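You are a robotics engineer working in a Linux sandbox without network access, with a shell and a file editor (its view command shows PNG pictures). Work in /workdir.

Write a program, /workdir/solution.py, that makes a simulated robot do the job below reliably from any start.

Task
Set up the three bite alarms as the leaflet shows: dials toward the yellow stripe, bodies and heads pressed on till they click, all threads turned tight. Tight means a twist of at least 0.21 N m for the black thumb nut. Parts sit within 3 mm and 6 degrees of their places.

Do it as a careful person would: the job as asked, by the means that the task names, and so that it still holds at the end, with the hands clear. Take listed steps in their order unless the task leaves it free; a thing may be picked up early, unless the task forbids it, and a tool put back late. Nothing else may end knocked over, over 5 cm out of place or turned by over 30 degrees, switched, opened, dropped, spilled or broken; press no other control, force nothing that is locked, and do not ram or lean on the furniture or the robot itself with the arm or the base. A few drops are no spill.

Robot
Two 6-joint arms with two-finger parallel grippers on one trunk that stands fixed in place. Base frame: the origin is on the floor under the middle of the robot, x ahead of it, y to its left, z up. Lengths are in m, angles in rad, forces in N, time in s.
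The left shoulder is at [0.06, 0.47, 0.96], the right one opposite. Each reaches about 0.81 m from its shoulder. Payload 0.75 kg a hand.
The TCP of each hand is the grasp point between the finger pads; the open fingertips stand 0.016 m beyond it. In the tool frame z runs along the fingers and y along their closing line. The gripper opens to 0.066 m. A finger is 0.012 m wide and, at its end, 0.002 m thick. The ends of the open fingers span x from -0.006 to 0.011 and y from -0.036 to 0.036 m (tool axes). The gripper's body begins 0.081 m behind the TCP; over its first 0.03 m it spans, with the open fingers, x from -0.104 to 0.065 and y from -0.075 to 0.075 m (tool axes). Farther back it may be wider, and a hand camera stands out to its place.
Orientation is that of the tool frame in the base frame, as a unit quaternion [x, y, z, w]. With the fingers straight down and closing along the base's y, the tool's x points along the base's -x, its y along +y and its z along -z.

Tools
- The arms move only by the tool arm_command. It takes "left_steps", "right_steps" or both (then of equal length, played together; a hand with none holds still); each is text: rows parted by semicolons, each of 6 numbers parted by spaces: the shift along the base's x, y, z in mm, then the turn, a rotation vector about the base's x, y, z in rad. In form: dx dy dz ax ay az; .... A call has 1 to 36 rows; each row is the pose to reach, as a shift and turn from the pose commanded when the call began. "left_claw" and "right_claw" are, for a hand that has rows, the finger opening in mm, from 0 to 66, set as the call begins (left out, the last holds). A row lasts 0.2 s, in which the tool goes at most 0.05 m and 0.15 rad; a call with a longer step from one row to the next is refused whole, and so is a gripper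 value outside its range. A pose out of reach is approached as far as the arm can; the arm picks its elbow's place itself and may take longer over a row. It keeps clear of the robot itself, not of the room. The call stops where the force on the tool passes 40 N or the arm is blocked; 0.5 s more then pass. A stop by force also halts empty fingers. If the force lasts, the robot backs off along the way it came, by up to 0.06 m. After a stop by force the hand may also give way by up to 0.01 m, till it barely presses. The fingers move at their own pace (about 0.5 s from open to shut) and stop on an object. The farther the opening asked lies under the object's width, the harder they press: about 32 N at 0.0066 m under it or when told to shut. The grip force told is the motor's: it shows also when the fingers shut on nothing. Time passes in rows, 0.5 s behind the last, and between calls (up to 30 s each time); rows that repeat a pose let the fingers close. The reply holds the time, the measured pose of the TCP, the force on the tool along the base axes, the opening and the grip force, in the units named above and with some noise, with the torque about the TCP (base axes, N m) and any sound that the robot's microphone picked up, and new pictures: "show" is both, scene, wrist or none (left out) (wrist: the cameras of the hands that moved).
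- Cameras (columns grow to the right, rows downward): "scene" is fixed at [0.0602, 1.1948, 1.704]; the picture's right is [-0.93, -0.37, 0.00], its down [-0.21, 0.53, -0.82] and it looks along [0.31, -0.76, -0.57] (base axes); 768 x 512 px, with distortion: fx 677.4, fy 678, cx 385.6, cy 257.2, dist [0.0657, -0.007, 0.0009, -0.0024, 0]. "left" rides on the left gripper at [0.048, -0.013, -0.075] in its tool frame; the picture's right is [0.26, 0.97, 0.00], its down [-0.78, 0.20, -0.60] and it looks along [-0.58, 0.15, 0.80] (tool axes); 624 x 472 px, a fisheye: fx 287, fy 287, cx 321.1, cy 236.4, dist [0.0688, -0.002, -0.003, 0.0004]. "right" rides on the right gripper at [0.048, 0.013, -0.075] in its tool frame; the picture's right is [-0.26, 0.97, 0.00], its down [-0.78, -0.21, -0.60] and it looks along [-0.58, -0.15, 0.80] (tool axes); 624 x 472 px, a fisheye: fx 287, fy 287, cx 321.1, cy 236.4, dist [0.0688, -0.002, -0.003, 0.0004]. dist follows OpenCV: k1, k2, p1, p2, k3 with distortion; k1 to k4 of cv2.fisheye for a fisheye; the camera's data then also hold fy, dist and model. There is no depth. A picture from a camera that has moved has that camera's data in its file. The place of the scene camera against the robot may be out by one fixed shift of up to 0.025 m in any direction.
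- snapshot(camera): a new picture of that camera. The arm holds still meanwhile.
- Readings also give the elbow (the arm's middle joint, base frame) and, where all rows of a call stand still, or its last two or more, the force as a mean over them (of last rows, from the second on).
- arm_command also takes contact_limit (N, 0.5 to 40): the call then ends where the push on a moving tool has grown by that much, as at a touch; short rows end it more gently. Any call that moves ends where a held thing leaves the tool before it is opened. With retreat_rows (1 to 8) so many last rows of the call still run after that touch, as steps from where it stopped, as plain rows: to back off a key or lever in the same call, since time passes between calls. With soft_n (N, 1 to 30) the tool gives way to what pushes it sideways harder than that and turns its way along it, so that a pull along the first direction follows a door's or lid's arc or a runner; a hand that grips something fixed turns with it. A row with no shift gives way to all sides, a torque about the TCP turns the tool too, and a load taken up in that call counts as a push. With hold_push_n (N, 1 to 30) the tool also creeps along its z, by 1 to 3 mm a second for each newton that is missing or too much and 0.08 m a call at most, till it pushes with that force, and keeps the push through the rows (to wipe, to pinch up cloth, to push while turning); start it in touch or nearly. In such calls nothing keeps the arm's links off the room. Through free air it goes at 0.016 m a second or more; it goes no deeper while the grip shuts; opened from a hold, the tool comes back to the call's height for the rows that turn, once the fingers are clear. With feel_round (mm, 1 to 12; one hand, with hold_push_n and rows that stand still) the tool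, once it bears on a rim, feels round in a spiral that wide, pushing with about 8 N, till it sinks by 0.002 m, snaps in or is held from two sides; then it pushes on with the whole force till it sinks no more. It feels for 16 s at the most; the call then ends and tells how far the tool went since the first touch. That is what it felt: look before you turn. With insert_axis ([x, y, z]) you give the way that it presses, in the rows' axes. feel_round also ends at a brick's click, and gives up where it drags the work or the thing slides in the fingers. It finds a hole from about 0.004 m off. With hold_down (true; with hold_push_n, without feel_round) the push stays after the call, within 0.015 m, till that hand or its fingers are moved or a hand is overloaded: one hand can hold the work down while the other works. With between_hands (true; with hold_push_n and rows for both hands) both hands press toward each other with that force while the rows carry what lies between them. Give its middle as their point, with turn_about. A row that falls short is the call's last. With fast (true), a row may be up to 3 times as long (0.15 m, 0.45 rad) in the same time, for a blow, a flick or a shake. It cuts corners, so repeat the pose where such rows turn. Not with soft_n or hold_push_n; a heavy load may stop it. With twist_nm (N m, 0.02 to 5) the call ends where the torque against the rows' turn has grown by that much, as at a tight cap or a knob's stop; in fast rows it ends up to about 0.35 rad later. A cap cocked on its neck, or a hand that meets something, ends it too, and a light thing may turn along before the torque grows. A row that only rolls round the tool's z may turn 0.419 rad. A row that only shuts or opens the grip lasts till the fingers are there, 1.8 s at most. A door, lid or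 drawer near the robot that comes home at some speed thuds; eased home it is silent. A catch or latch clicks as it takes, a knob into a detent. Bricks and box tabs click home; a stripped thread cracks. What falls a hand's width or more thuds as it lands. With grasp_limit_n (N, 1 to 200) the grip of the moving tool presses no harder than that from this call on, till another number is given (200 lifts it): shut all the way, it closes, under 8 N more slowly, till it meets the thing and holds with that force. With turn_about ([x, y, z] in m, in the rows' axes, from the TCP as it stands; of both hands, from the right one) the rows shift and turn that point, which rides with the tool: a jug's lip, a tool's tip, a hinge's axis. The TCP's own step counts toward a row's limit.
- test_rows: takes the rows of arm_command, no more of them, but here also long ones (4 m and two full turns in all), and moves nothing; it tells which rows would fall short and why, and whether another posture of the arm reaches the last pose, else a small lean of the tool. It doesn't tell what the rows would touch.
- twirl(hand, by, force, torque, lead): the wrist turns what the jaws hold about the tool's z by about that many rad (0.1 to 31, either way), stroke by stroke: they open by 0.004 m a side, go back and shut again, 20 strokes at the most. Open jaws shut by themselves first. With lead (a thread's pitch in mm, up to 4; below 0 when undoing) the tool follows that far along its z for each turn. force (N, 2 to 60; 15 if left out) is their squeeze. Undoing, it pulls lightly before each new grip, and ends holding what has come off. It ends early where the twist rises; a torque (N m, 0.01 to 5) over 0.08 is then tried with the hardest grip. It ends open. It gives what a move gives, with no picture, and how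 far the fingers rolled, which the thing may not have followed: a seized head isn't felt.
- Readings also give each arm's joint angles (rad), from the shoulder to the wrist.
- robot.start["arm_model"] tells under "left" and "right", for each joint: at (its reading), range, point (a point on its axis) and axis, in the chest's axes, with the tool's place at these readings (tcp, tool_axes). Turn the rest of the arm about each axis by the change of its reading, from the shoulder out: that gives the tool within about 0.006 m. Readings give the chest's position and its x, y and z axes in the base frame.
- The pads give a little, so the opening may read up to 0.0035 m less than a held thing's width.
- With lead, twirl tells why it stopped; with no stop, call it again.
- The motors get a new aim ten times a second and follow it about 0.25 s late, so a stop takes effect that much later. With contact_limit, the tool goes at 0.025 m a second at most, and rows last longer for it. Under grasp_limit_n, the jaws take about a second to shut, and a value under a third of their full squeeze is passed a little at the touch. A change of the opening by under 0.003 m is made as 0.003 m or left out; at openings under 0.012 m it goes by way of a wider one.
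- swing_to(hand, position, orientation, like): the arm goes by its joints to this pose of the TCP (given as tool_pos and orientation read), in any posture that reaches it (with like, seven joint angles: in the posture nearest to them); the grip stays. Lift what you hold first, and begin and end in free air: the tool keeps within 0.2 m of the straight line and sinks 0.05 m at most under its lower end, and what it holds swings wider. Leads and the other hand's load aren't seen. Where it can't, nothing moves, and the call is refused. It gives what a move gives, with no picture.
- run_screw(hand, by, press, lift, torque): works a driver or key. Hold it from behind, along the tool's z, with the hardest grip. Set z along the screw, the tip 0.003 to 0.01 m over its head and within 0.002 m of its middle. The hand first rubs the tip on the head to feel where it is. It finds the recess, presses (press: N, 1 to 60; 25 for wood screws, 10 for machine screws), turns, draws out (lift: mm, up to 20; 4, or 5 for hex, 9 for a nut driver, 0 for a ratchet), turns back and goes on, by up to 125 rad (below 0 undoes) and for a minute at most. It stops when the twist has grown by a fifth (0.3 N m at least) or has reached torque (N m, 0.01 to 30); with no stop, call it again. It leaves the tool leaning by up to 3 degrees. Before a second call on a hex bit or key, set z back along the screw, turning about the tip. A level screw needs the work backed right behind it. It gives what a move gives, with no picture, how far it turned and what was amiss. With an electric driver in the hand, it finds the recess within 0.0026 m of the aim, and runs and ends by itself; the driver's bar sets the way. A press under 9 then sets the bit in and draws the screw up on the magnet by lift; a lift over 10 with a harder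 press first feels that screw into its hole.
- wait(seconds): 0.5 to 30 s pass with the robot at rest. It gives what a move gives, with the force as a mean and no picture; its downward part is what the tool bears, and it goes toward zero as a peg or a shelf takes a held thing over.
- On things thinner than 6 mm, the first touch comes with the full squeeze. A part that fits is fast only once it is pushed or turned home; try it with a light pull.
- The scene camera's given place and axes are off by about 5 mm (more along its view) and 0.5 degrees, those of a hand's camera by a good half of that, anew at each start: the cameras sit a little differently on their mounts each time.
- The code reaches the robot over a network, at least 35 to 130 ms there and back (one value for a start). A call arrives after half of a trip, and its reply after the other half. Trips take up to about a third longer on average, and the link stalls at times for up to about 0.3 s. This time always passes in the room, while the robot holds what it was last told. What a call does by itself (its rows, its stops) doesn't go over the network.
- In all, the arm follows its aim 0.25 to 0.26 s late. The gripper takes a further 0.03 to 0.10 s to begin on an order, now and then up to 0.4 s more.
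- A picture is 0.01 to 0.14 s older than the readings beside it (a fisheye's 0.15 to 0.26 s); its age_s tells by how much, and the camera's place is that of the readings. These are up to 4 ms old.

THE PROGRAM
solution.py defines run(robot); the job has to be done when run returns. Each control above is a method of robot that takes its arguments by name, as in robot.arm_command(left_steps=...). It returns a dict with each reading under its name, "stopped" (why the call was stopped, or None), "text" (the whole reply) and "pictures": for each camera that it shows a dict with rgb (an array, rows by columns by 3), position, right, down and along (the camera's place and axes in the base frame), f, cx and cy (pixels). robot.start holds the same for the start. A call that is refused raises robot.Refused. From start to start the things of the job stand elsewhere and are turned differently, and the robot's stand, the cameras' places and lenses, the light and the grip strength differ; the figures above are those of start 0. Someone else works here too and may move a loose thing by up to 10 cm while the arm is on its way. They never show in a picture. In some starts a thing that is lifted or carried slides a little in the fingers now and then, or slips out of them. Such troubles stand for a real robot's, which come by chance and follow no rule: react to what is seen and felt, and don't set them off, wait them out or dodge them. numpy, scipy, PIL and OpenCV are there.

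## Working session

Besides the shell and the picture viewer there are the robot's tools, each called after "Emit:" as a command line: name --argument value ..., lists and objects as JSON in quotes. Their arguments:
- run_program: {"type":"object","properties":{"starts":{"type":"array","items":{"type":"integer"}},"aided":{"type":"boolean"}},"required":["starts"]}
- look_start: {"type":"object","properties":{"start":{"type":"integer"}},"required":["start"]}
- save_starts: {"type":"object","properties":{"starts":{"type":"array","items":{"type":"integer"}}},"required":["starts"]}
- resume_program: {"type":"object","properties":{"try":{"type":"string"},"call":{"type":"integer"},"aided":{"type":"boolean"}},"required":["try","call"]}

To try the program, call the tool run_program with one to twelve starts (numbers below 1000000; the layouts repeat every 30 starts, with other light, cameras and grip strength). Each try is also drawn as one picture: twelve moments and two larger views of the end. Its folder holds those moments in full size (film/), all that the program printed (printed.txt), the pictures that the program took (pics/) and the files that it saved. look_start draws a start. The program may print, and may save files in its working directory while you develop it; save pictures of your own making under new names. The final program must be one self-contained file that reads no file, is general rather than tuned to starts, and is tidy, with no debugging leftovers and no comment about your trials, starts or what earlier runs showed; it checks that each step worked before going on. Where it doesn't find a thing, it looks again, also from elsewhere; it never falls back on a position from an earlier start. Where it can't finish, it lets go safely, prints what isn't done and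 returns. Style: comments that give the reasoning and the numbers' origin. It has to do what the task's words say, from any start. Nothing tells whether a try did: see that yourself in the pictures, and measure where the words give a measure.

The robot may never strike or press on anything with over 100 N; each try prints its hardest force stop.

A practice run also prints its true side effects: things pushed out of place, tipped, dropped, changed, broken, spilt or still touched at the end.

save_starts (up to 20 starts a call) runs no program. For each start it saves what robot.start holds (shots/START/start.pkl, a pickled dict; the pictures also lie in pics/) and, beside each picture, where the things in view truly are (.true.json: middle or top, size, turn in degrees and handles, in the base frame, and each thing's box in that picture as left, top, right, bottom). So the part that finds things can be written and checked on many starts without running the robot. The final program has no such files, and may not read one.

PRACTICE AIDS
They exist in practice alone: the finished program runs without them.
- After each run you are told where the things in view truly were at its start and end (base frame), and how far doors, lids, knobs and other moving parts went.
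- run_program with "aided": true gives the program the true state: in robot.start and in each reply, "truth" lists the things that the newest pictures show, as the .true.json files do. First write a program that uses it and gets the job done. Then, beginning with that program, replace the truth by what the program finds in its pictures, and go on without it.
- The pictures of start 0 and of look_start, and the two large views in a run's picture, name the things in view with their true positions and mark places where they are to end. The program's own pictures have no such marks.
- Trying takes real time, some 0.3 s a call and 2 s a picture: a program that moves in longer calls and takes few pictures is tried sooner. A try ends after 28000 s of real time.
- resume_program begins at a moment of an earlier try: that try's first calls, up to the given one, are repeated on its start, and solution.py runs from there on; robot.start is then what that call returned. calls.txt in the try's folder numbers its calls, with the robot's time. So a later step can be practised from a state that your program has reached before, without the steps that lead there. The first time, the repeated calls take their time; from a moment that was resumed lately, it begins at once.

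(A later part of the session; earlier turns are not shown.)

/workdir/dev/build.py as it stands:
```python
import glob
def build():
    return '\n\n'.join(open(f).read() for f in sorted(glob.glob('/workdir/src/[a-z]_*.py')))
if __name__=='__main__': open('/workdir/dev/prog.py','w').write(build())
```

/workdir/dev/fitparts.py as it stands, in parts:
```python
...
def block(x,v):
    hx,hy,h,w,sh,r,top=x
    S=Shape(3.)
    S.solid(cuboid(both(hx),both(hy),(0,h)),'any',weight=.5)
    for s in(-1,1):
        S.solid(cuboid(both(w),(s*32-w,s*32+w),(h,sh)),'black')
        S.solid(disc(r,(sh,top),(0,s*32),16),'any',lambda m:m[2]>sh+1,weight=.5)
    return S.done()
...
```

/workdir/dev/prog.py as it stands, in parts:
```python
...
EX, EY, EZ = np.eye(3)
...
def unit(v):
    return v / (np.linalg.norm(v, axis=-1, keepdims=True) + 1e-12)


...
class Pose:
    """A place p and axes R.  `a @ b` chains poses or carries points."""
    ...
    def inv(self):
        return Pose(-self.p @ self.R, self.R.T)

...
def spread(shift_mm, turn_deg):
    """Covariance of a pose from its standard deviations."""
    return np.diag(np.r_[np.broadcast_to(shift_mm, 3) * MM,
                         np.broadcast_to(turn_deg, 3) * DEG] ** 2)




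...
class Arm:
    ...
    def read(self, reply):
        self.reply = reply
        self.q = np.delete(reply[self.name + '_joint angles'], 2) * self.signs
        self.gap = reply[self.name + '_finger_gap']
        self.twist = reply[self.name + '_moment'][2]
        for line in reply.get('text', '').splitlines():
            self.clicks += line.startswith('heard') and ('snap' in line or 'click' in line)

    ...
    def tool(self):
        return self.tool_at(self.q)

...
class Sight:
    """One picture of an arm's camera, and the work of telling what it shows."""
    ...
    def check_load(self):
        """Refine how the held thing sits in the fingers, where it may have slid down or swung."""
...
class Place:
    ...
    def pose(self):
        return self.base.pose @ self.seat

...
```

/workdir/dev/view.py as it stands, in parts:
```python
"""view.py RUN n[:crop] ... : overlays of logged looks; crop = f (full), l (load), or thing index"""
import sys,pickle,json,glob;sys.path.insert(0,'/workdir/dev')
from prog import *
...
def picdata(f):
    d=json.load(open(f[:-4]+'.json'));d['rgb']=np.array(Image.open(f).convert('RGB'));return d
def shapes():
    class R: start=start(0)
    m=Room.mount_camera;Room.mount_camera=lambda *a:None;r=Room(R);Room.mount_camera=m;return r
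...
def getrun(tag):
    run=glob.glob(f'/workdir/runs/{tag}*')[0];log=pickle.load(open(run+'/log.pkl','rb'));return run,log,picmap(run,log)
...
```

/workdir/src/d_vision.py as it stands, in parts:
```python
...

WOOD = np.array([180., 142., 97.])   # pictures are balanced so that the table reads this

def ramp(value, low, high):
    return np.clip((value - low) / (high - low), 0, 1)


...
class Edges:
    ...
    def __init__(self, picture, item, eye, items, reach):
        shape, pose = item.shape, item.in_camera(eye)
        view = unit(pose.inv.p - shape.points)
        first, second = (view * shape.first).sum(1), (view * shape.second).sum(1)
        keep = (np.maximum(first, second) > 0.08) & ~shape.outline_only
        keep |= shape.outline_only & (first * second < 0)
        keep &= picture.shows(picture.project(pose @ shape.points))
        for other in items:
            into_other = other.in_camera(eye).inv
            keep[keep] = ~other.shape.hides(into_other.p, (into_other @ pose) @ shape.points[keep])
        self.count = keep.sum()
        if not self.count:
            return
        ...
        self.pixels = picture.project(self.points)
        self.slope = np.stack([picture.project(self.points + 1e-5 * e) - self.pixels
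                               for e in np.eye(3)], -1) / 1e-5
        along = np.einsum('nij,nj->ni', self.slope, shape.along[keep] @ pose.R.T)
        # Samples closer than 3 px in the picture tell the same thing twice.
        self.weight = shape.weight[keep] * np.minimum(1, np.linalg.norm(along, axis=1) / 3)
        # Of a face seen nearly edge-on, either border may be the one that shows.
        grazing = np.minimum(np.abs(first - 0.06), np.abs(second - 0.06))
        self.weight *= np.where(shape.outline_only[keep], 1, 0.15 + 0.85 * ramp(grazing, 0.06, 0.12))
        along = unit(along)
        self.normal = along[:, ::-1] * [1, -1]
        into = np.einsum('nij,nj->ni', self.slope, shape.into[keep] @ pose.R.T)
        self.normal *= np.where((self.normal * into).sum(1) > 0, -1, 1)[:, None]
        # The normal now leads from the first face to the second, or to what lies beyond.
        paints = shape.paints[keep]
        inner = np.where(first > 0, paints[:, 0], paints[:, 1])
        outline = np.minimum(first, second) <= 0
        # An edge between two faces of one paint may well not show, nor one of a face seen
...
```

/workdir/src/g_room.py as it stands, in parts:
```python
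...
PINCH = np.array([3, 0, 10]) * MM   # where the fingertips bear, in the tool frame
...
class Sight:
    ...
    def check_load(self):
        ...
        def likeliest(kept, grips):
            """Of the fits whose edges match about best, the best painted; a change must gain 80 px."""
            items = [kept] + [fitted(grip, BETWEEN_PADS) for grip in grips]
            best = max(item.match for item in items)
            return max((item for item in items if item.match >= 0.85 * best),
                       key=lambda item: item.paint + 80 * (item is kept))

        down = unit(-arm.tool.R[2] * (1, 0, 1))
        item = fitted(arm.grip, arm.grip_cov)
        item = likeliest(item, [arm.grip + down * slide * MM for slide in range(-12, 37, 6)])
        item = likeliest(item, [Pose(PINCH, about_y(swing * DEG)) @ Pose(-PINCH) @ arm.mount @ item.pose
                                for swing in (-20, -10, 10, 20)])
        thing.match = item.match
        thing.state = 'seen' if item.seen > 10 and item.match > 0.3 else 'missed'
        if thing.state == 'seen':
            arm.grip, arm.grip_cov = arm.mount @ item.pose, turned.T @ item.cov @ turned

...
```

```bash
cd /workdir; for s in 0 1; do echo S$s; sed -n '/== left post/,$p' runs/020_start$s/notes.txt | grep -v doubt | cut -c1-140 | sed 's/  */ /g' | head -38; done
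```

```text
S0
 25 == left post clock 84 real 120 wait 71
 25 take post right 0 20 85 [ 609. -284. 6.]
 30 took gap 15.0 [ 3.3 -1.3 -1.6 0.6 0.6 -0.5] m0.83
 34 put [380. 50. 0.] [-1.3 1.1 0. 0. -0.1 -1. ] seen 0.86
 34 take post left 0 30 85 [379. 51. 0.]
 39 took gap 15.0 [-0.9 -0.8 -1.3 0.8 -0.1 -0.1] m0.83
 41 enter [-1.7 -0.2 22.7 -0.5 0.7 -0. ] F [-7.5 6.6 0.8] m0.81 base seen 0.52 TRUE [-1. 1. 23.] err [ 0. -1. -0.] t0
 42 SLID [-1.8 0.6 2. -0.4 -4.8 1. ] gap 15.0 seen 0.83
 42 seat [ 7.1 1.8 -1.2 0.6 -4.4 -0.7] F [ 4. -4.7 8.8] m0.83 base seen 0.55 TRUE [-1. -0. 0.] err [ 3. 1. -1.] t2
 42 PRINT left post: the post does not go home
 43 SLID [ 0.4 -0.5 -1.8 1.4 8.7 -1.2] gap 15.0 seen 0.82
 47 put [380. 50. 0.] [ 6.1 2.4 0.2 -0. 0.2 2.2] seen 0.86
 47 take post left 0 30 85 [386. 52. 0.]
 51 took gap 15.0 [ 0.2 1.8 -0.5 -0.8 -0.5 0.8] m0.83
 53 enter [-0.6 0.1 23.4 -0.7 0.7 0.3] F [ 1.4 -1. 2.8] m0.81 base seen 0.54 TRUE [ 0. 1. 24.] err [ 0. -0. -1.] t1
 54 SLID [-2. 0.7 2.6 0. -4.7 0.9] gap 15.0 seen 0.84
 54 seat [ 8.7 1.6 -1.3 0.2 -4.3 -1. ] F [ 5.3 -5. 10.1] m0.84 base seen 0.52 TRUE [-1. -0. 0.] err [ 5. 1. -1.] t1
 54 PRINT left post: the post does not go home
 55 SLID [ 0.6 -0.7 -2. 0.9 9.5 -2. ] gap 15.0 seen 0.78
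 57 SLID [ 1.6 -0.1 -0.4 -1.1 -6.6 0.8] gap 15.0 seen 0.84
 59 put [380. 50. 0.] [ 7.4 1.6 0. -0.1 0.1 -0.8] seen 0.76
 59 take post left 0 30 85 [387. 52. 0.]
 63 took gap 15.0 [ 0.1 0.6 1.2 -1. -0.5 -1.2] m0.82
 66 enter [-0.1 0.4 30.4 -0.2 0.3 -0.3] F [-6.8 6. 5.3] m0.81 base seen 0.50 TRUE [ 0. 1. 30.] err [ 0. -0. 0.] t1
 67 enter [-1.3 0. 24.8 -0. -0.6 0.1] F [1.1 0.4 2.5] m0.80 base seen 0.52 TRUE [-1. -0. 25.] err [-1. 0. -0.] t0
 68 SLID [-2.5 0.8 2.8 0. -4.7 1.4] gap 15.0 seen 0.81
 68 seat [ 8.1 1.8 -1.4 0.5 -4.6 -1.1] F [-1.2 1.3 9.1] m0.81 base seen 0.52 TRUE [-1. -0. 0.] err [ 4. 1. -2.] t1
 68 PRINT left post: the post does not go home
 73 put [380. 50. 0.] [-4.4 -1.6 -0.1 0. 0.1 0. ] seen 0.86
 73 take post left 0 30 85 [376. 48. -0.]
 77 took gap 15.0 [ 1. -0.2 0.5 0. -0.2 -0.8] m0.85
 78 STOP stopped in row 5 (left hand): the held thing left the tool; the commanded pose is now the measured one
 80 PRINT left post: the post slipped out of the fingers
 80 take post right 0 20 60 [ 609. -220. 6.]
 86 SLID [-1.2 -0.2 -3.1 -0.2 -0.4 -0.3] gap 15.0 seen 0.77
 86 took gap 15.0 [ 0.2 -0.2 -0.3 -0.2 -0.5 -0.3] m0.77
 88 SLID [ 0.7 0.4 -0.7 -1.1 5.2 -0.2] gap 15.0 seen 0.68
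 90 put [380. 50. 0.] [ 1.6 -0.3 0. 0.1 -0.1 0.5] seen 0.86
S1
 29 == left post clock 92 real 129 wait 83
 29 take post right 0 15 85 [ 611. -282. 6.]
 34 took gap 15.2 [-1.3 -0.6 -2. 0.3 -0.8 -0.4] m0.82
 38 put [380. -0. 0.] [ 0.4 -1.7 0. -0. -0. -0.2] seen 0.85
 38 take post left 0 30 60 [380. -2. 0.]
 43 took gap 15.2 [-1.9 1. 0.1 0.1 0.7 1.8] m0.89
 45 enter [ 1.1 0.1 30.3 0. -0.6 -0. ] F [-4.1 4.2 5.4] m0.85 base seen 0.64 TRUE [ 0. -0. 30.] err [0. 0. 0.] t0
 46 enter [-0.2 -0.1 24.6 -1. -0. -0.8] F [ 2.6 -1.6 3.5] m0.83 base seen 0.64 TRUE [-1. 1. 25.] err [ 1. 0. -0.] t1
 47 seat [-0.7 -0.1 2.3 -0.5 -0.3 -0.4] F [-2.5 3.5 9.8] m0.81 base seen 0.74 TRUE [-1. -0. 2.] err [-0. 0. 0.] t1
 48 seat [-0.6 -0.3 -0. -0.3 -0.8 0.6] F [-3.5 4.7 12.8] m0.82 base seen 0.76 TRUE [-1. -0. 0.] err [-0. 0. -0.] t1
 49 seat [-1. -0.4 0.1 -0.3 -0.6 0.2] F [-3.7 4.3 17.9] m0.79 base seen 0.75 TRUE [-1. -0. 0.] err [-1. -0. 0.] t1
 51 left [-0.3 -0.3 0.2 -0. -0.9 0.7] seen 0.92
 51 == right post clock 166 real 228 wait 165
 51 take post right 90 55 60 [ 613. -217. 6.]
 57 took gap 15.2 [-0.2 1.2 3.5 -2.3 -0.7 0. ] m0.92
 59 enter [ 0.9 -0.6 23. 0.6 -1.2 -0.4] F [3.9 5.4 3.5] m0.94 base seen 0.72 TRUE [-1. -1. 23.] err [ 1. -0. -0.] t1
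 60 seat [ 5.2 -1.6 0.4 -0.9 -2.5 -0.2] F [ -9.1 -11.3 9.7] m0.93 base seen 0.69 TRUE [0. 0. 0.] err [ 2. -1. 0.] t1
 61 seat [ 6.3 -2. 0.3 -1. -3. -0.2] F [ 0.2 -0.5 16.3] m0.92 base seen 0.69 TRUE [0. 0. 0.] err [ 3. -1. 0.] t0
 61 PRINT right post: the post does not go home
 66 put [330. 100. 0.] [ 1. 1.4 0.1 -0. 0. -0.7] seen 0.88
 66 take post right 90 55 60 [331. 101. 0.]
 70 took gap 15.2 [-2.3 -0.6 -1.4 0.3 -0.3 -0. ] m0.85
 72 enter [ 2.1 -1. 29.4 0. -0.9 -0.1] F [4.2 5.5 6. ] m0.89 base seen 0.75 TRUE [ 0. -1. 30.] err [ 1. -0. -1.] t0
 73 enter [ 0.8 -0.8 29.6 0.5 -1.4 -0.7] F [-0.7 -1.2 6.8] m0.88 base seen 0.75 TRUE [-1. -1. 30.] err [ 0. -0. -0.] t1
 74 enter [-1. -0.1 32. -0.3 -0.8 0.1] F [1.1 0.6 7.8] m0.91 base seen 0.74 TRUE [-2. 0. 32.] err [0. 0. 0.] t0
 75 enter [ 0.9 -0.7 26. 0.3 -0.4 -0.2] F [4.8 5.1 3.5] m0.91 base seen 0.72 TRUE [ 1. -1. 26.] err [-1. -0. -0.] t1
 76 seat [ 4.5 -0.7 0.5 0.6 -3.2 0.1] F [-5.6 -7.3 9.7] m0.88 base seen 0.71 TRUE [-1. -1. 0.] err [ 2. -0. 0.] t1
 77 seat [ 5.4 -1.6 0.7 -0.5 -2.7 0.2] F [-1.8 -5.9 14.3] m0.89 base seen 0.69 TRUE [0. 0. 0.] err [ 2. -1. 1.] t0
 77 PRINT right post: the post does not go home
 78 SLID [ 3.8 1.4 -3.2 -0.6 5.7 0.6] gap 15.2 seen 0.84
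 82 put [330. 100. 0.] [ 1.3 4.9 0.1 -0. 0.1 -0.7] seen 0.90
 82 take post right 90 55 60 [331. 105. 0.]
 86 took gap 14.9 [-1.6 -0.2 -1.1 0.3 -0.2 0.4] m0.85
 88 enter [ 1.8 -1.2 30.1 -0.1 -0.8 0.1] F [ -7.9 -11.1 7.4] m0.90 base seen 0.75 TRUE [ 0. -1. 30.] err [ 1. -0. 0.] t1
 89 enter [ 0.8 -0.4 23.9 0.7 -1.1 -0.8] F [-0.1 -1.5 3.7] m0.88 base seen 0.74 TRUE [-1. -1. 24.] err [ 1. -0. -0.] t1
 90 seat [ 5. -1. 0.3 -0.7 -2.4 0.2] F [-12.5 -13.5 12.2] m0.91 base seen 0.70 TRUE [0. 0. 0.] err [ 2. -0. 0.] t0
 91 seat [ 7.1 -1.6 0.8 -0.6 -3.1 0.6] F [-5.3 -7.9 16.6] m0.90 base seen 0.71 TRUE [0. 0. 0.] err [ 4. -1. 1.] t0
 91 PRINT right post: the post does not go home
```

```bash
cd /workdir; cat > dev/replay.py <<'E'
"""Replay the in-hand tracking of logged carries against the truth: replay.py KIND RUNS..."""
import sys,re;sys.path.insert(0,'/workdir/dev')
from view import *
import prog
np.set_printoptions(suppress=True,linewidth=200,precision=1)
R=shapes()
RISE={'post':.064,'bar':.014,'nut':.0085,'battery':.024,'body':.033,'head':.030}
def carries(tag):
    run,log,PM=getrun(tag);calls={c['n']:c for c in log['calls']};notes={}
    for line in open(run+'/notes.txt'):
        m=re.match(r'\s*(\d+)\s+(enter|seat|snap) (\[.*?\]).*TRUE \[(.*?)\] err \[(.*?)\] t(\d+)',line)
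        if m: notes[int(m[1])]=(m[2],np.array(m[3][1:-1].split(),float),np.array(m[4].split(),float),np.array(m[5].split(),float),int(m[6]))
    prev=None;cur=None
    for l in log['looks']:
        if l['load'] is None:
            if cur: yield cur
            cur=None
        else:
            if cur is None:
                arm=R.arms[l['arm']=='right'];arm.errors,arm.anchor=prev['errors'],prev['q'];arm.read(calls[prev['n']+1]['r'])
                g=arm.tool.inv@prev['things'][l['load']][1];t=R.things[l['load']]
                grasp=min(t.grasps,key=lambda x:np.linalg.norm((g@x.pose-Pose())*(1,1,1,.1,.1,.1)))
                slip=(g@grasp.pose)-Pose();cur=dict(tag=tag,thing=t,grip=(Pose()+slip*(1,0,1,0,1,0))@grasp.pose.inv,looks=[],PM=PM,grasp=grasp)
            cur['looks'].append((l,notes.get(l['n'])))
        prev=l
    if cur: yield cur
class A: pass
def sight(c,l,a):
    a.balance,a.eye,a.gap,a.mount,a.tool,a.load=l['balance'],l['eye'],l['gap'],l['mount'],l['tool'],c['thing']
    for t,(_,p,held,_,_) in zip(R.things,l['things']): t.pose,t.held=p,held
    R.block.pose=l['block'];return Sight(R,a,picdata(c['PM'][l['n']]))
def replay(c,first,touch,stop=True):
    a=A();a.grip,a.grip_cov=c['grip'],first();k=RISE[c['thing'].name.split()[-1]]*EZ;seated=False
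    for l,n in c['looks']:
        if seated and stop and not(n and n[0]!='enter'): return
        if n: a.grip_cov=a.grip_cov+touch();seated|=n[0]!='enter'
        sight(c,l,a).check_load()
        if n:
            old,new=l['tool']@l['grip'],l['tool']@a.grip
            err=n[3]+(new@k-old@k)*1000;lean=n[1][3:]+np.degrees((new-old)[3:])
            ahead=unit(l['tool'].R[:,2]*(1,1,0));F=np.array([ahead,np.cross(EZ,ahead),EZ])
            yield l['n'],n[0],n[2],F@err,F@lean,n[4],c['thing'].match
E
cat > /tmp/t3.py <<'E'
import sys;sys.path.insert(0,'/workdir/dev')
from replay import *
for s in sys.argv[2:]:
  for c in carries('020_start'+s):
    if sys.argv[1] not in c['thing'].name: continue
    rows=[(l['n'],n) for l,n in c['looks'] if n]
    if rows: print(s,c['looks'][0][0]['arm'][0],c['grasp'].heading,c['grasp'].tilt,c['grasp'].height,' '.join('%d%s(%d %d %d|%d %d %d)'%(k,n[0][0],*n[2],*n[3]) for k,n in rows[:5]),'+%d'%(len(rows)-5) if len(rows)>5 else '')
E
python /tmp/t3.py post 2 3 4 5 6 7 8 9; sed -n '/== left post/,$p' runs/020_start2/notes.txt | head -8;  sed -n '/== making/,/== left post/p' runs/020_start5/notes.txt | head -12
```

```text
3 l -90 30 85 57e(0 0 30|0 0 0) 58e(-2 0 21|-1 0 0) 59s(-1 0 0|2 1 -1) 
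3 l -90 30 85 70e(0 0 30|1 0 1) 71e(-1 0 24|0 0 0) 72s(-1 0 0|-1 0 0) 73s(0 0 0|2 0 -1) 
3 l -90 30 85 98e(4 1 32|-4 0 -2) 99e(4 0 32|-5 0 -2) 100e(4 -1 23|-6 -2 -3) 101s(11 2 -5|-7 -2 9) 
4 l -90 30 85 38e(0 0 24|-1 -1 0) 39s(-1 0 0|2 1 0) 
4 l -90 30 85 50e(-2 1 22|0 -1 0) 51s(-1 0 0|-1 0 0) 52s(-1 0 0|-1 0 0) 
4 r 90 55 85 62e(6 0 32|-6 0 -2) 63e(6 -1 32|-6 0 -2) 64e(4 1 32|-6 -1 -2) 65e(8 0 32|-7 0 -3) 66e(6 1 32|-6 0 -3) +9
4 r 90 55 85 86e(0 -1 21|-4 1 -1) 87e(4 0 32|-4 0 -1) 88e(5 -1 32|-3 0 -1) 89e(5 0 32|-4 0 -1) 90e(4 1 32|-3 -1 -1) +4
5 l -90 30 85 33e(0 6 32|0 -5 0) 34e(0 4 32|1 -4 1) 35e(-2 3 32|1 -4 -1) 36e(0 3 32|1 -3 -1) 37e(-3 4 32|2 -4 -1) +9
5 l -90 35 60 59e(0 6 32|0 -6 -1) 60e(1 7 32|0 -5 -1) 61e(1 4 32|0 -5 -1) 62e(1 5 32|-2 -4 -1) 63e(1 5 32|-3 -5 -1) +9
5 l -90 30 85 98e(-2 4 32|1 -4 -1) 99e(-2 4 32|1 -4 -1) 100e(-3 4 32|2 -4 -2) 101e(2 6 32|2 -3 -1) 102e(-2 3 32|1 -4 -1) +12
6 l -90 30 85 45e(-1 0 23|-5 -1 1) 46e(1 -2 22|-3 0 1) 47s(1 -1 0|3 0 0) 
6 l -90 30 85 58e(-1 0 23|-1 -1 0) 59s(-1 0 0|3 0 -1) 
6 l -90 30 85 71e(5 0 32|-5 -1 1) 72e(5 1 32|-6 -2 1) 73e(5 1 32|-6 -2 1) 74e(9 3 32|-6 -1 1) 75e(5 3 32|-6 -2 1) +9
6 l -90 35 85 97e(0 0 23|-1 0 1) 98s(0 0 0|3 0 -1) 
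6 l -90 30 85 120e(-2 0 23|0 0 0) 121s(-1 0 0|4 1 -1) 
6 l -90 30 85 133e(-1 0 30|1 1 0) 134e(-2 0 22|0 0 0) 135s(-1 0 0|4 1 -1) 
7 l -90 30 85 39e(-1 0 22|-1 0 0) 40s(-1 0 0|4 1 -1) 
7 l -90 30 85 52e(-2 0 21|-3 0 1) 53s(-1 0 0|-1 0 0) 54s(0 0 0|1 1 -1) 
7 r 90 55 85 63e(-1 0 22|-1 1 -1) 64e(3 1 32|-5 2 -1) 65e(5 0 32|-5 1 -2) 66e(8 -2 32|-5 1 -2) 67e(5 0 32|-6 1 -2) +9
8 l -90 30 85 48e(-2 0 22|-1 0 1) 49s(-1 0 0|-1 0 0) 50s(-1 0 0|-1 0 0) 
8 r 90 55 60 59e(-1 -1 21|0 -1 0) 60s(-1 0 0|3 -1 0) 
8 r 0 55 85 74e(-1 -1 22|0 0 -1) 75e(2 1 32|0 0 -1) 76e(0 -1 32|1 1 -1) 77e(2 -1 32|0 0 -1) 78e(0 3 32|-4 1 -2) +9
9 l -90 30 85 49e(0 0 25|0 1 1) 50s(0 0 0|0 0 0) 51s(-1 0 0|3 1 0) 
9 l -90 30 85 64e(-2 0 23|1 0 2) 65s(-1 0 0|2 1 0) 66s(-1 0 0|1 1 0) 
9 r 180 55 85 77e(3 0 32|-7 1 0) 78e(9 -2 31|-8 3 -1) 79e(8 -3 32|-7 2 -1) 80e(10 -3 24|-8 2 -1) 81s(11 -6 -2|-5 1 -4) 
 21 == left post clock 69 real 105 wait 59
 21 take post right -90 30 85 [ 620. -288.    6.]
 28 PRINT left post: the fingers missed the post
 28 take post right -90 30 85 [ 618. -285.    6.]
 33 PRINT left post: the fingers missed the post
 33 take post right -90 30 85 [ 618. -285.    6.]
 38 PRINT left post: the fingers missed the post
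 38 take post right -90 30 85 [ 617. -285.    7.]
 11 == making way clock 42 real 64 wait 33
 11 take blue head left -90 10 26 [525. 303.   0.]
 13   doubt green body 0.03
 13   doubt blue body 0.04
 13   doubt green head 0.20
 13   doubt blue head 0.33
 13 PRINT making way: the blue head is not where it was
 14   MOVED bar [455.7  79.8   0. ] [  0.9 -15.9  -0.1   0.1   0.2   0.1] 0.83
 14 take blue head left -90 10 26 [522. 303.   0.]
 15   doubt bar 0.29
 15   doubt green body 0.01
 15   doubt blue body 0.10
```

```bash
cd /workdir; python - <<'E'
p='src/d_vision.py';s=open(p).read()
s=s.replace("keep = (np.maximum(first, second) > 0.08) & ~shape.outline_only","keep = (np.maximum(first, second) > (0.08 if VAR[0]<2 else 0)) & ~shape.outline_only")
s=s.replace("""        self.weight *= np.where(shape.outline_only[keep], 1, 0.15 + 0.85 * ramp(grazing, 0.06, 0.12))
""","""        if VAR[0]==1: self.weight *= np.where(shape.outline_only[keep], 1, 0.15 + 0.85 * ramp(grazing, 0.06, 0.12))
        if VAR[0]==2: self.weight *= np.where(np.minimum(first, second) > 0, ramp(np.minimum(first, second), 0.05, 0.2), 1)
""")
s=s.replace("WOOD = np","VAR=[1,1]\nWOOD = np")
open(p,'w').write(s)
p='src/g_room.py';s=open(p).read()
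s=s.replace("        item = likeliest(item, [arm.grip + down","        if VAR[1]: item = likeliest(item, [arm.grip + down").replace("        item = likeliest(item, [Pose(PINCH","        if VAR[1]: item = likeliest(item, [Pose(PINCH")
open(p,'w').write(s)
E
python dev/build.py; cat > /tmp/t4.py <<'E'
import sys;sys.path.insert(0,'/workdir/dev')
from replay import *
import functools,replay as RP
RP.picdata=functools.lru_cache(300)(RP.picdata)
C=[c for s in '013456789' for c in carries('020_start'+s) if sys.argv[1] in c['thing'].name and any(n for l,n in c['looks'])]
for c in C:
    k=[i for i,(l,n) in enumerate(c['looks']) if n];c['looks']=c['looks'][:k[min(len(k)-1,3)]+1]
def test(name,var,first,touch,show=False):
    prog.VAR[:]=var;rows=[]
    for c in C:
        r=list(replay(c,first,touch));rows+=r
        if show: print(c['tag'][-1],c['looks'][0][0]['arm'][0],c['grasp'].tilt,c['grasp'].height,' '.join('%d%s(%.0f %.0f %.0f|%.0f)'%(x[0],x[1][0],*x[3],x[4][1]) for x in r))
    for kind in('enter','seat'):
        E=np.array([np.r_[r[3],r[4][:2]] for r in rows if (r[1]=='enter')==(kind=='enter')])
        print(name,kind,len(E),'med',np.median(E,0),'rms',np.sqrt((E**2).mean(0)),'p90',np.percentile(np.abs(E),90,axis=0))
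if __name__=='__main__':
    for v in(0,1,2): test('var%d'%v,[v,0],lambda:spread(2,3),lambda:spread(.5,1))
    test('frozen',[0,0],lambda:spread(.001,.001),lambda:spread(.001,.001))
E
export OMP_NUM_THREADS=1; time python /tmp/t4.py post
```

```text
var0 enter 83 med [ 0.1 -0.1 -0.   0.  -0.7] rms [1.6 1.7 5.6 1.2 5.1] p90 [1.8 3.9 1.9 2.2 9.8]
var0 seat 33 med [-0.5  0.  -0.1 -0.2 -0.1] rms [3.4 0.5 3.7 1.1 3.4] p90 [2.7 0.6 0.9 1.1 2.7]
var1 enter 83 med [ 0.1 -0.  -0.   0.1 -0.7] rms [1.6 1.7 5.4 1.2 5. ] p90 [2.3 3.8 2.  2.2 7.8]
var1 seat 33 med [-0.8  0.  -0.  -0.2 -0.3] rms [3.2 0.4 3.6 1.  2.8] p90 [2.  0.6 0.8 0.9 2. ]
var2 enter 83 med [ 0.6  0.  -0.2  0.2 -0.7] rms [1.6 1.7 6.  1.2 5.1] p90 [2.2 3.6 2.  2.2 9.6]
var2 seat 33 med [-0.2  0.1 -0.1 -0.1 -0.3] rms [2.6 0.6 4.3 0.9 2.8] p90 [1.8 0.7 0.9 0.8 2. ]
frozen enter 83 med [-0.1 -0.3 -0.8 -0.  -0.7] rms [2.5 1.8 5.9 1.6 5.7] p90 [ 2.6  4.   2.9  2.7 10.8]
frozen seat 33 med [-0.5  0.2 -0.8  0.9  0.4] rms [4.3 0.5 3.8 1.5 4. ] p90 [1.8 0.8 1.6 2.  3.6]
real	0m40.532s
user	0m32.235s
sys	0m7.145s
```

```bash
cd /workdir; ls; wc -l src/*; ls dev; nproc
```

```text
dev
pics
runs
shots
solution.py
src
start0
   85 src/a_base.py
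  126 src/b_shape.py
  154 src/c_things.py
  222 src/d_vision.py
   56 src/e_linkage.py
  201 src/f_arm.py
  333 src/g_room.py
   91 src/h_looking.py
  185 src/i_planning.py
  149 src/j_skills.py
  188 src/k_mounting.py
  107 src/z_job.py
 1897 total
__pycache__
build.py
camlib.py
cpl.py
data.py
dry.py
ex1.py
ex2.py
ex3.py
ex4.py
ex5.py
exlib.py
fakesim.py
fitall.py
fitbat.py
fitbody.py
fithead.py
fitparts.py
harness.py
kin0.py
lag.py
ld.py
loadtest.py
mk.sh
mont.py
prog.py
replay.py
rl.py
rs.py
t_survey.py
view.py
viz.py
x1.py
x2.py
x3.py
x4.py
x5.py
x6.py
x7.py
xl.py
zoom.py
2
```

```bash
cd /workdir; cat src/a_base.py src/b_shape.py src/c_things.py
```

```text
import functools
import itertools
import math

import cv2
import numpy as np
from scipy.spatial import ConvexHull
from scipy.spatial.transform import Rotation

MM = 1e-3
DEG = np.pi / 180
EX, EY, EZ = np.eye(3)


# ---------------------------------------------------------------------------
# Poses
# ---------------------------------------------------------------------------

def turn(vector):
    """Rotation matrix of a rotation vector."""
    return cv2.Rodrigues(np.asarray(vector, float))[0]


def turn_of(matrix):
    """Rotation vector of a rotation matrix."""
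    return Rotation.from_matrix(matrix).as_rotvec()


def unit(v):
    return v / (np.linalg.norm(v, axis=-1, keepdims=True) + 1e-12)


def angle_of(step):
    """The turn in a shift and turn, in degrees."""
    return np.linalg.norm(step[3:]) / DEG


def wrap(angle, period=2 * np.pi):
    return (angle + period / 2) % period - period / 2


class Pose:
    """A place p and axes R.  `a @ b` chains poses or carries points."""

    def __init__(self, p=(0, 0, 0), R=np.eye(3)):
        self.p, self.R = np.array(p, float), R

    def __matmul__(self, other):
        if isinstance(other, Pose):
            return Pose(self.p + self.R @ other.p, self.R @ other.R)
        return np.asarray(other) @ self.R.T + self.p

    def __sub__(self, other):
        """Shift and turn (6 numbers) that lead from `other` to this pose."""
        return np.r_[self.p - other.p, turn_of(self.R @ other.R.T)]

    def __add__(self, step):
        """This pose after a shift (3 numbers) or a shift and turn (6)."""
        step = np.asarray(step, float)
        R = turn(step[3:]) @ self.R if len(step) == 6 else self.R
        return Pose(self.p + step[:3], R)

    @property
    def inv(self):
        return Pose(-self.p @ self.R, self.R.T)

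    @property
    def yaw(self):
        return np.arctan2(self.R[1, 0] - self.R[0, 1], self.R[0, 0] + self.R[1, 1])

    @property
    def lean(self):
        return np.arccos(np.clip(self.R[2, 2], -1, 1))


def upright(x, y, z, yaw=0.0):
    return Pose((x, y, z), turn(yaw * EZ))


def spread(shift_mm, turn_deg):
    """Covariance of a pose from its standard deviations."""
    return np.diag(np.r_[np.broadcast_to(shift_mm, 3) * MM,
                         np.broadcast_to(turn_deg, 3) * DEG] ** 2)


# ---------------------------------------------------------------------------
# Shapes: the edges that a camera can see and the solids that hide them
# ---------------------------------------------------------------------------

PAINTS = ('any', 'plain', 'dull', 'black', 'red', 'green', 'blue', 'yellow', 'orange')


def cuboid(x, y, z):
    return np.array(list(itertools.product(x, y, z)), float)


def both(half):
    return -half, half


def disc(radius, heights, centre=(0, 0), sides=24):
    a = np.arange(sides) * 2 * np.pi / sides
    return np.array([(centre[0] + radius * np.cos(t), centre[1] + radius * np.sin(t), z)
                     for z in heights for t in a])


class Shape:
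    """A rigid thing, built in mm about the middle of its foot.

    Each edge is kept as sample points with the two faces that meet there:
    their normals, their paints, and a direction that leads into the first.
    """

    def __init__(self, spacing=2.0, merit=0.45, rounding=0.0):
        self.spacing = spacing   # mm between samples
        self.rounding = rounding   # radius of the solids' edges
        self.merit = merit       # least product of paint score and edge match for a first find
        self.samples, self.solids, self.corners, self.blobs = [], [], [], []

    def edge(self, a, b, normals, into, paints, outline_only=False, weight=1.0):
        a, b = np.array(a, float), np.array(b, float)
        length = np.linalg.norm(b - a)
        count = max(1, round(length / self.spacing))
        for s in (np.arange(count) + 0.5) / count:
            self.samples.append(np.r_[
                (a + s * (b - a)) * MM, (b - a) / count * MM, normals[0], normals[1], into,
                PAINTS.index(paints[0]), PAINTS.index(paints[1]), outline_only, weight,
                self.rounding * MM * (np.dot(*normals) < 0.9)])

    def solid(self, corners, paint=None, keep=lambda middle: True, weight=1.0, swell=-0.3):
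        """A convex solid; with a paint, also those of its edges that `keep` accepts."""
        hull = ConvexHull(corners)
        planes = np.unique(hull.equations.round(5), axis=0)
        self.solids.append(np.c_[planes[:, :3], (planes[:, 3] - swell) * MM])
        self.corners.append(corners[hull.vertices] * MM)
        if paint is None:
            return
        for i, facet in enumerate(hull.simplices):
            for k, j in enumerate(hull.neighbors[i]):
                n1, n2 = hull.equations[i, :3], hull.equations[j, :3]
                a, b = corners[np.delete(facet, k)]
                if j > i and n1 @ n2 < 0.9999 and keep((a + b) / 2):
                    into = unit(n1 * (n1 @ n2) - n2)
                    # A bend under 25 degrees is part of a round face.
                    self.edge(a, b, (n1, n2), into, (paint, paint), n1 @ n2 > 0.9, weight)

    def patch(self, corners, normal, paint, ground, sides=None, weight=1.0):
        """The border of a flat patch of one paint on a face of another."""
        corners = np.array(corners, float)
        for i in sides or range(len(corners)):
            a, b = corners[i], corners[(i + 1) % len(corners)]
            into = unit(np.cross(normal, b - a))
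            into *= np.sign(into @ (corners.mean(0) - a))
            self.edge(a, b, (normal, normal), into, (paint, ground), weight=weight)

    def blob(self, corners, *paints):
        """From afar these corners enclose these paints, and the first paint ends there."""
        self.blobs.append((tuple(map(PAINTS.index, paints)), np.array(corners) * MM))

    def done(self):
        table = np.array(self.samples).reshape(-1, 20)
        self.points, self.along, self.first, self.second, self.into = np.split(table[:, :15], 5, 1)
        self.paints = table[:, 15:17].astype(int)
        self.outline_only, self.weight, self.radii = table[:, 17] > 0, table[:, 18], table[:, 19:]
        corners = np.vstack(self.corners + [self.points])
        self.low, self.high = corners.min(0), corners.max(0)
        self.middle = (self.low + self.high) / 2
        self.radius = np.linalg.norm(self.high - self.middle)
        # Corners and edge points, about one every 5 mm, to test for touching.
        self.cloud = corners[np.unique((corners / 0.005).round(), axis=0, return_index=True)[1]]
        return self

    def contour(self, view):
        """Where the rounded edges show, seen along `view`: at the outline, else in the bend's middle."""
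        both_ways = self.first + self.second
        outline = unit(np.cross(view, self.along))
        outline *= np.sign((outline * both_ways).sum(1))[:, None]
        inner = np.minimum((view * self.first).sum(1), (view * self.second).sum(1)) > 0
        axis = -2 * both_ways / ((both_ways ** 2).sum(1, keepdims=True) + 1e-6)
        return self.points + self.radii * (axis + np.where(inner[:, None], unit(both_ways), outline))

    def distance(self, points):
        """The least distance of the points from the solids (a little less near corners)."""
        return min((points @ planes[:, :3].T + planes[:, 3]).max(1).min() for planes in self.solids)

    def hides(self, eye, points):
        """Which of the points lie behind a solid (all in the shape's frame)."""
        hidden = np.zeros(len(points), bool)
        ways, to_middle = unit(points - eye), self.middle - eye
        if (np.linalg.norm(np.cross(ways, to_middle), axis=1) > self.radius).all():
            return hidden
        for planes in self.solids:
            start = planes[:, :3] @ eye + planes[:, 3]
            slope = (points - eye) @ planes[:, :3].T + 1e-12
            cross = -start / slope
            enter = np.where(slope < 0, cross, 0).max(1)
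            leave = np.where(slope > 0, cross, 1).min(1)
            hidden |= enter < leave
        return hidden


def level(x, y, z):
    """Corners of a level rectangle, in order."""
    return [(x[0], y[0], z), (x[1], y[0], z), (x[1], y[1], z), (x[0], y[1], z)]


def facing(x, y, z):
    """Corners of an upright rectangle across y, in order: foot, side, top, side."""
    return [(x, y[0], z[0]), (x, y[1], z[0]), (x, y[1], z[1]), (x, y[0], z[1])]


# ---------------------------------------------------------------------------
# The hand and the parts.  All sizes are in mm and were measured in close-up
# pictures.  A part's x is its thin side; dials and stripe lie toward -x.
# ---------------------------------------------------------------------------

POSTS_Y = (70, -70)                                   # sockets, and holes in the bar
PEGS_Y = {'red': 140, 'green': 0, 'blue': -140}       # pegs on the bar

# One finger as three convex pieces in the tool frame, y counted from its pad.
FINGER = (
    ((8.3, 0, 16.5), (-1.8, 0, 16.5), (8.3, 1.5, 16.5), (-1.8, 1.5, 16.5),
     (-28.5, 7.3, -58), (18, 6, -40), (19.8, 27.4, -42), (-20, 28, -58)),
    ((21, 6.3, -42), (25, 7, -48), (23, 7.6, -56), (18, 8, -62), (-28.5, 7.3, -58),
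     (-20, 28, -58), (21, 31, -42), (25, 31, -48), (23, 31, -56), (18, 31, -62)),
    cuboid((-23, 18.5), (7.8, 31), (-85, -58)))


def on_finger(corners, side, gap):
    return (np.array(corners, float) + (0, gap / 2 / MM, 0)) * (1, side, 1)


def finger_outline(gap):
    """The fingers' edges that their own camera sees against the room."""
    shape = Shape()
    for side in (-1, 1):
        front, back, heel, outer, knuckle = on_finger(
            ((8.3, 0, 16.5), (-1.8, 0, 16.5), (-27.2, 7, -55), (8.3, 1.5, 16.5), (19.8, 27.4, -42)),
            side, gap)
        inside = (front + back + heel + knuckle) / 4
        for a, b, part, weight in ((front, back, (0.15, 0.85), 3), (back, heel, (0.04, 0.9), 1),
                                   (outer, knuckle, (0.05, 0.6), 1)):
            normal = unit(np.array([48, 0, -75]) - a)
            shape.edge(a + part[0] * (b - a), a + part[1] * (b - a), (normal, -normal),
                       unit(inside - (a + b) / 2), ('black', 'black'), weight=weight)
    return shape.done()


@functools.lru_cache(None)
def fingers(gap_mm):
    """The fingers as solids, a little too large, so that no edge of theirs is taken for a part's."""
    shape = Shape()
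    for side, corners in itertools.product((-1, 1), FINGER):
        shape.solid(on_finger(corners, side, gap_mm * MM), swell=0.8)
    return shape.done()


@functools.lru_cache(None)
def hand(gap_mm):
    """All that rides with the tool: fingers, camera, the gripper's body as given, and the wrist."""
    shape = Shape()
    for side, corners in itertools.product((-1, 1), FINGER):
        shape.solid(on_finger(corners, side, gap_mm * MM), swell=0)
    shape.solid(cuboid((30, 66), both(33), (-81, -68)), swell=0)
    shape.solid(cuboid((-104, 65), both(75), (-111, -81)), swell=0)
    shape.solid(cuboid((-104, 50), both(50), (-230, -111)), swell=0)
    return shape.done()


def plate_shape():
    shape = Shape(4.0)
    shape.solid(cuboid(both(49.7), both(123.5), (0, 8)), 'plain',
                lambda m: m[2] < 0.1 or (m[0] > 49 and m[2] > 7.9), weight=0.4)
    stripe = level((-45.7, -30.9), both(95.2), 8)
    shape.patch(stripe, EZ, 'yellow', 'plain')
    shape.spacing = 2.5
    for y in POSTS_Y:
        shape.solid(cuboid(both(13.8), (y - 13.8, y + 13.8), (8, 39.6)), 'plain')
        shape.patch(level(both(8.2), (y - 8.2, y + 8.2), 39.6), EZ, 'black', 'plain', weight=0.4)
    shape.blob(stripe, 'yellow')
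    return shape.done()


def post_shape():
    shape = Shape(rounding=0.3)
    # The lowest 24 mm count less, as the block hides them at first.
    shape.solid(cuboid(both(8), both(8), (0, 24)), 'dull', lambda m: m[2] < 23.9, weight=0.35)
    shape.solid(cuboid(both(8), both(8), (24, 100)), 'dull', lambda m: m[2] > 24.1)
    shape.solid(disc(3.9, (100, 127), sides=16), 'any', lambda m: m[2] > 101, weight=0.5)
    shape.blob(cuboid(both(8), both(8), (24, 100)), 'black')
    return shape.done()


def block_shape():
    """The wooden stand that the posts come in."""
    shape = Shape(4.0)
    shape.solid(cuboid(both(25), both(60), (0, 30)), 'any')
    return shape.done()


def bar_shape():
    shape = Shape(3.0)
    shape.solid(cuboid(both(13), both(174.5), (0, 13.8)), 'plain', weight=0.5)
    for colour, y in PEGS_Y.items():
        for side in (-1, 1):
            shape.patch(level(both(10), (y + side * 13, y + side * 29.1), 13.8), EZ, colour, 'plain')
            shape.patch(facing(side * 13, (y - 30, y + 30), (1.5, 12.1)), side * EX, colour, 'plain')
        shape.solid(cuboid(both(5.25), (y - 5.25, y + 5.25), (13.8, 27)), 'plain', weight=0.4)
    for y in POSTS_Y:
        shape.patch(disc(4.9, [13.8], (0, y), 10), EZ, 'black', 'plain')
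    for colour, side in itertools.product(('green', 'red', 'blue'), (-1, 1)):
        shape.blob(level(both(10), PEGS_Y[colour] + side * np.array([13, 29]), 13.8), colour)
    return shape.done()


def nut_shape():
    shape = Shape(1.5, merit=0.58, rounding=1)   # any dark spot looks a little like a nut
    knob = disc(15, (4.5, 17.1))
    shape.solid(knob, 'dull')
    shape.solid(disc(9, (0, 4.5), sides=16), 'black', lambda m: m[2] < 4.4, weight=0.3)
    shape.patch(disc(4.3, [17.1], sides=10), EZ, 'dull', 'dull', weight=0.3)
    shape.blob(knob, 'dull')
    return shape.done()


def body_shape(colour):
    shape = Shape(rounding=1)
    case = cuboid(both(16), both(22), (0, 62.7))
    shape.solid(case, colour)
    shape.rounding = 0
    shape.solid(cuboid(both(12.5), both(17.55), (62.7, 66.6)), 'plain', lambda m: m[2] > 66.5, weight=0.4)
    shape.patch(level(both(12.5), both(17.55), 62.7), EZ, 'plain', colour, weight=0.4)
    shape.patch(level(both(9.8), both(14.2), 66.6), EZ, 'any', 'plain', weight=0.3)
    shape.patch(facing(-16.8, both(15), (8.4, 54.6)), -EX, 'plain', colour)
    shape.solid(cuboid((-19.5, -17.5), both(12), (37, 46)))   # the two dials
    shape.blob(case, colour, 'black')
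    return shape.done()


def battery_shape():
    shape = Shape(merit=0.37, rounding=0.5)   # its orange stands out little from the wood
    top = cuboid(both(8.65), both(13.1), (28.4, 44.5))
    shape.solid(top, 'orange', lambda m: m[2] > 28.5)
    shape.solid(cuboid(both(8.65), both(13.1), (0, 28.4)), 'black', lambda m: 0.1 < m[2] < 28.3)
    for side in (-1, 1):
        shape.patch(facing(side * 8.65, both(13.1), (3, 28.4)), side * EX, 'black', 'orange', (0, 2))
        for z, down in ((28.4, -EZ), (3, EZ)):
            shape.edge((-8.65, side * 13.1, z), (8.65, side * 13.1, z), (side * EY,) * 2, down,
                       ('black', 'orange'))
    shape.solid(cuboid(both(4), both(11), (44.5, 48)))
    shape.blob(top, 'orange')
    return shape.done()


def head_shape(colour):
    shape = Shape(merit=0.52, rounding=1)
    shape.solid(cuboid(both(16), both(22), (0, 33.3)), colour)
    shape.rounding = 0
    for side in (-1, 1):
        ear = np.r_[cuboid(both(8.5), (side * 6.3, side * 21.9), [33.3]),
                    cuboid(both(8.5), (side * 16.1, side * 21.9), [60.2])]
        shape.solid(ear, colour, lambda m: m[2] > 33.4, weight=0.5)
    shape.blob(np.vstack(shape.corners) / MM, colour)
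    shape.solid(cuboid(both(6), both(7), (33.3, 44)))   # the roller between the ears
    return shape.done()
```

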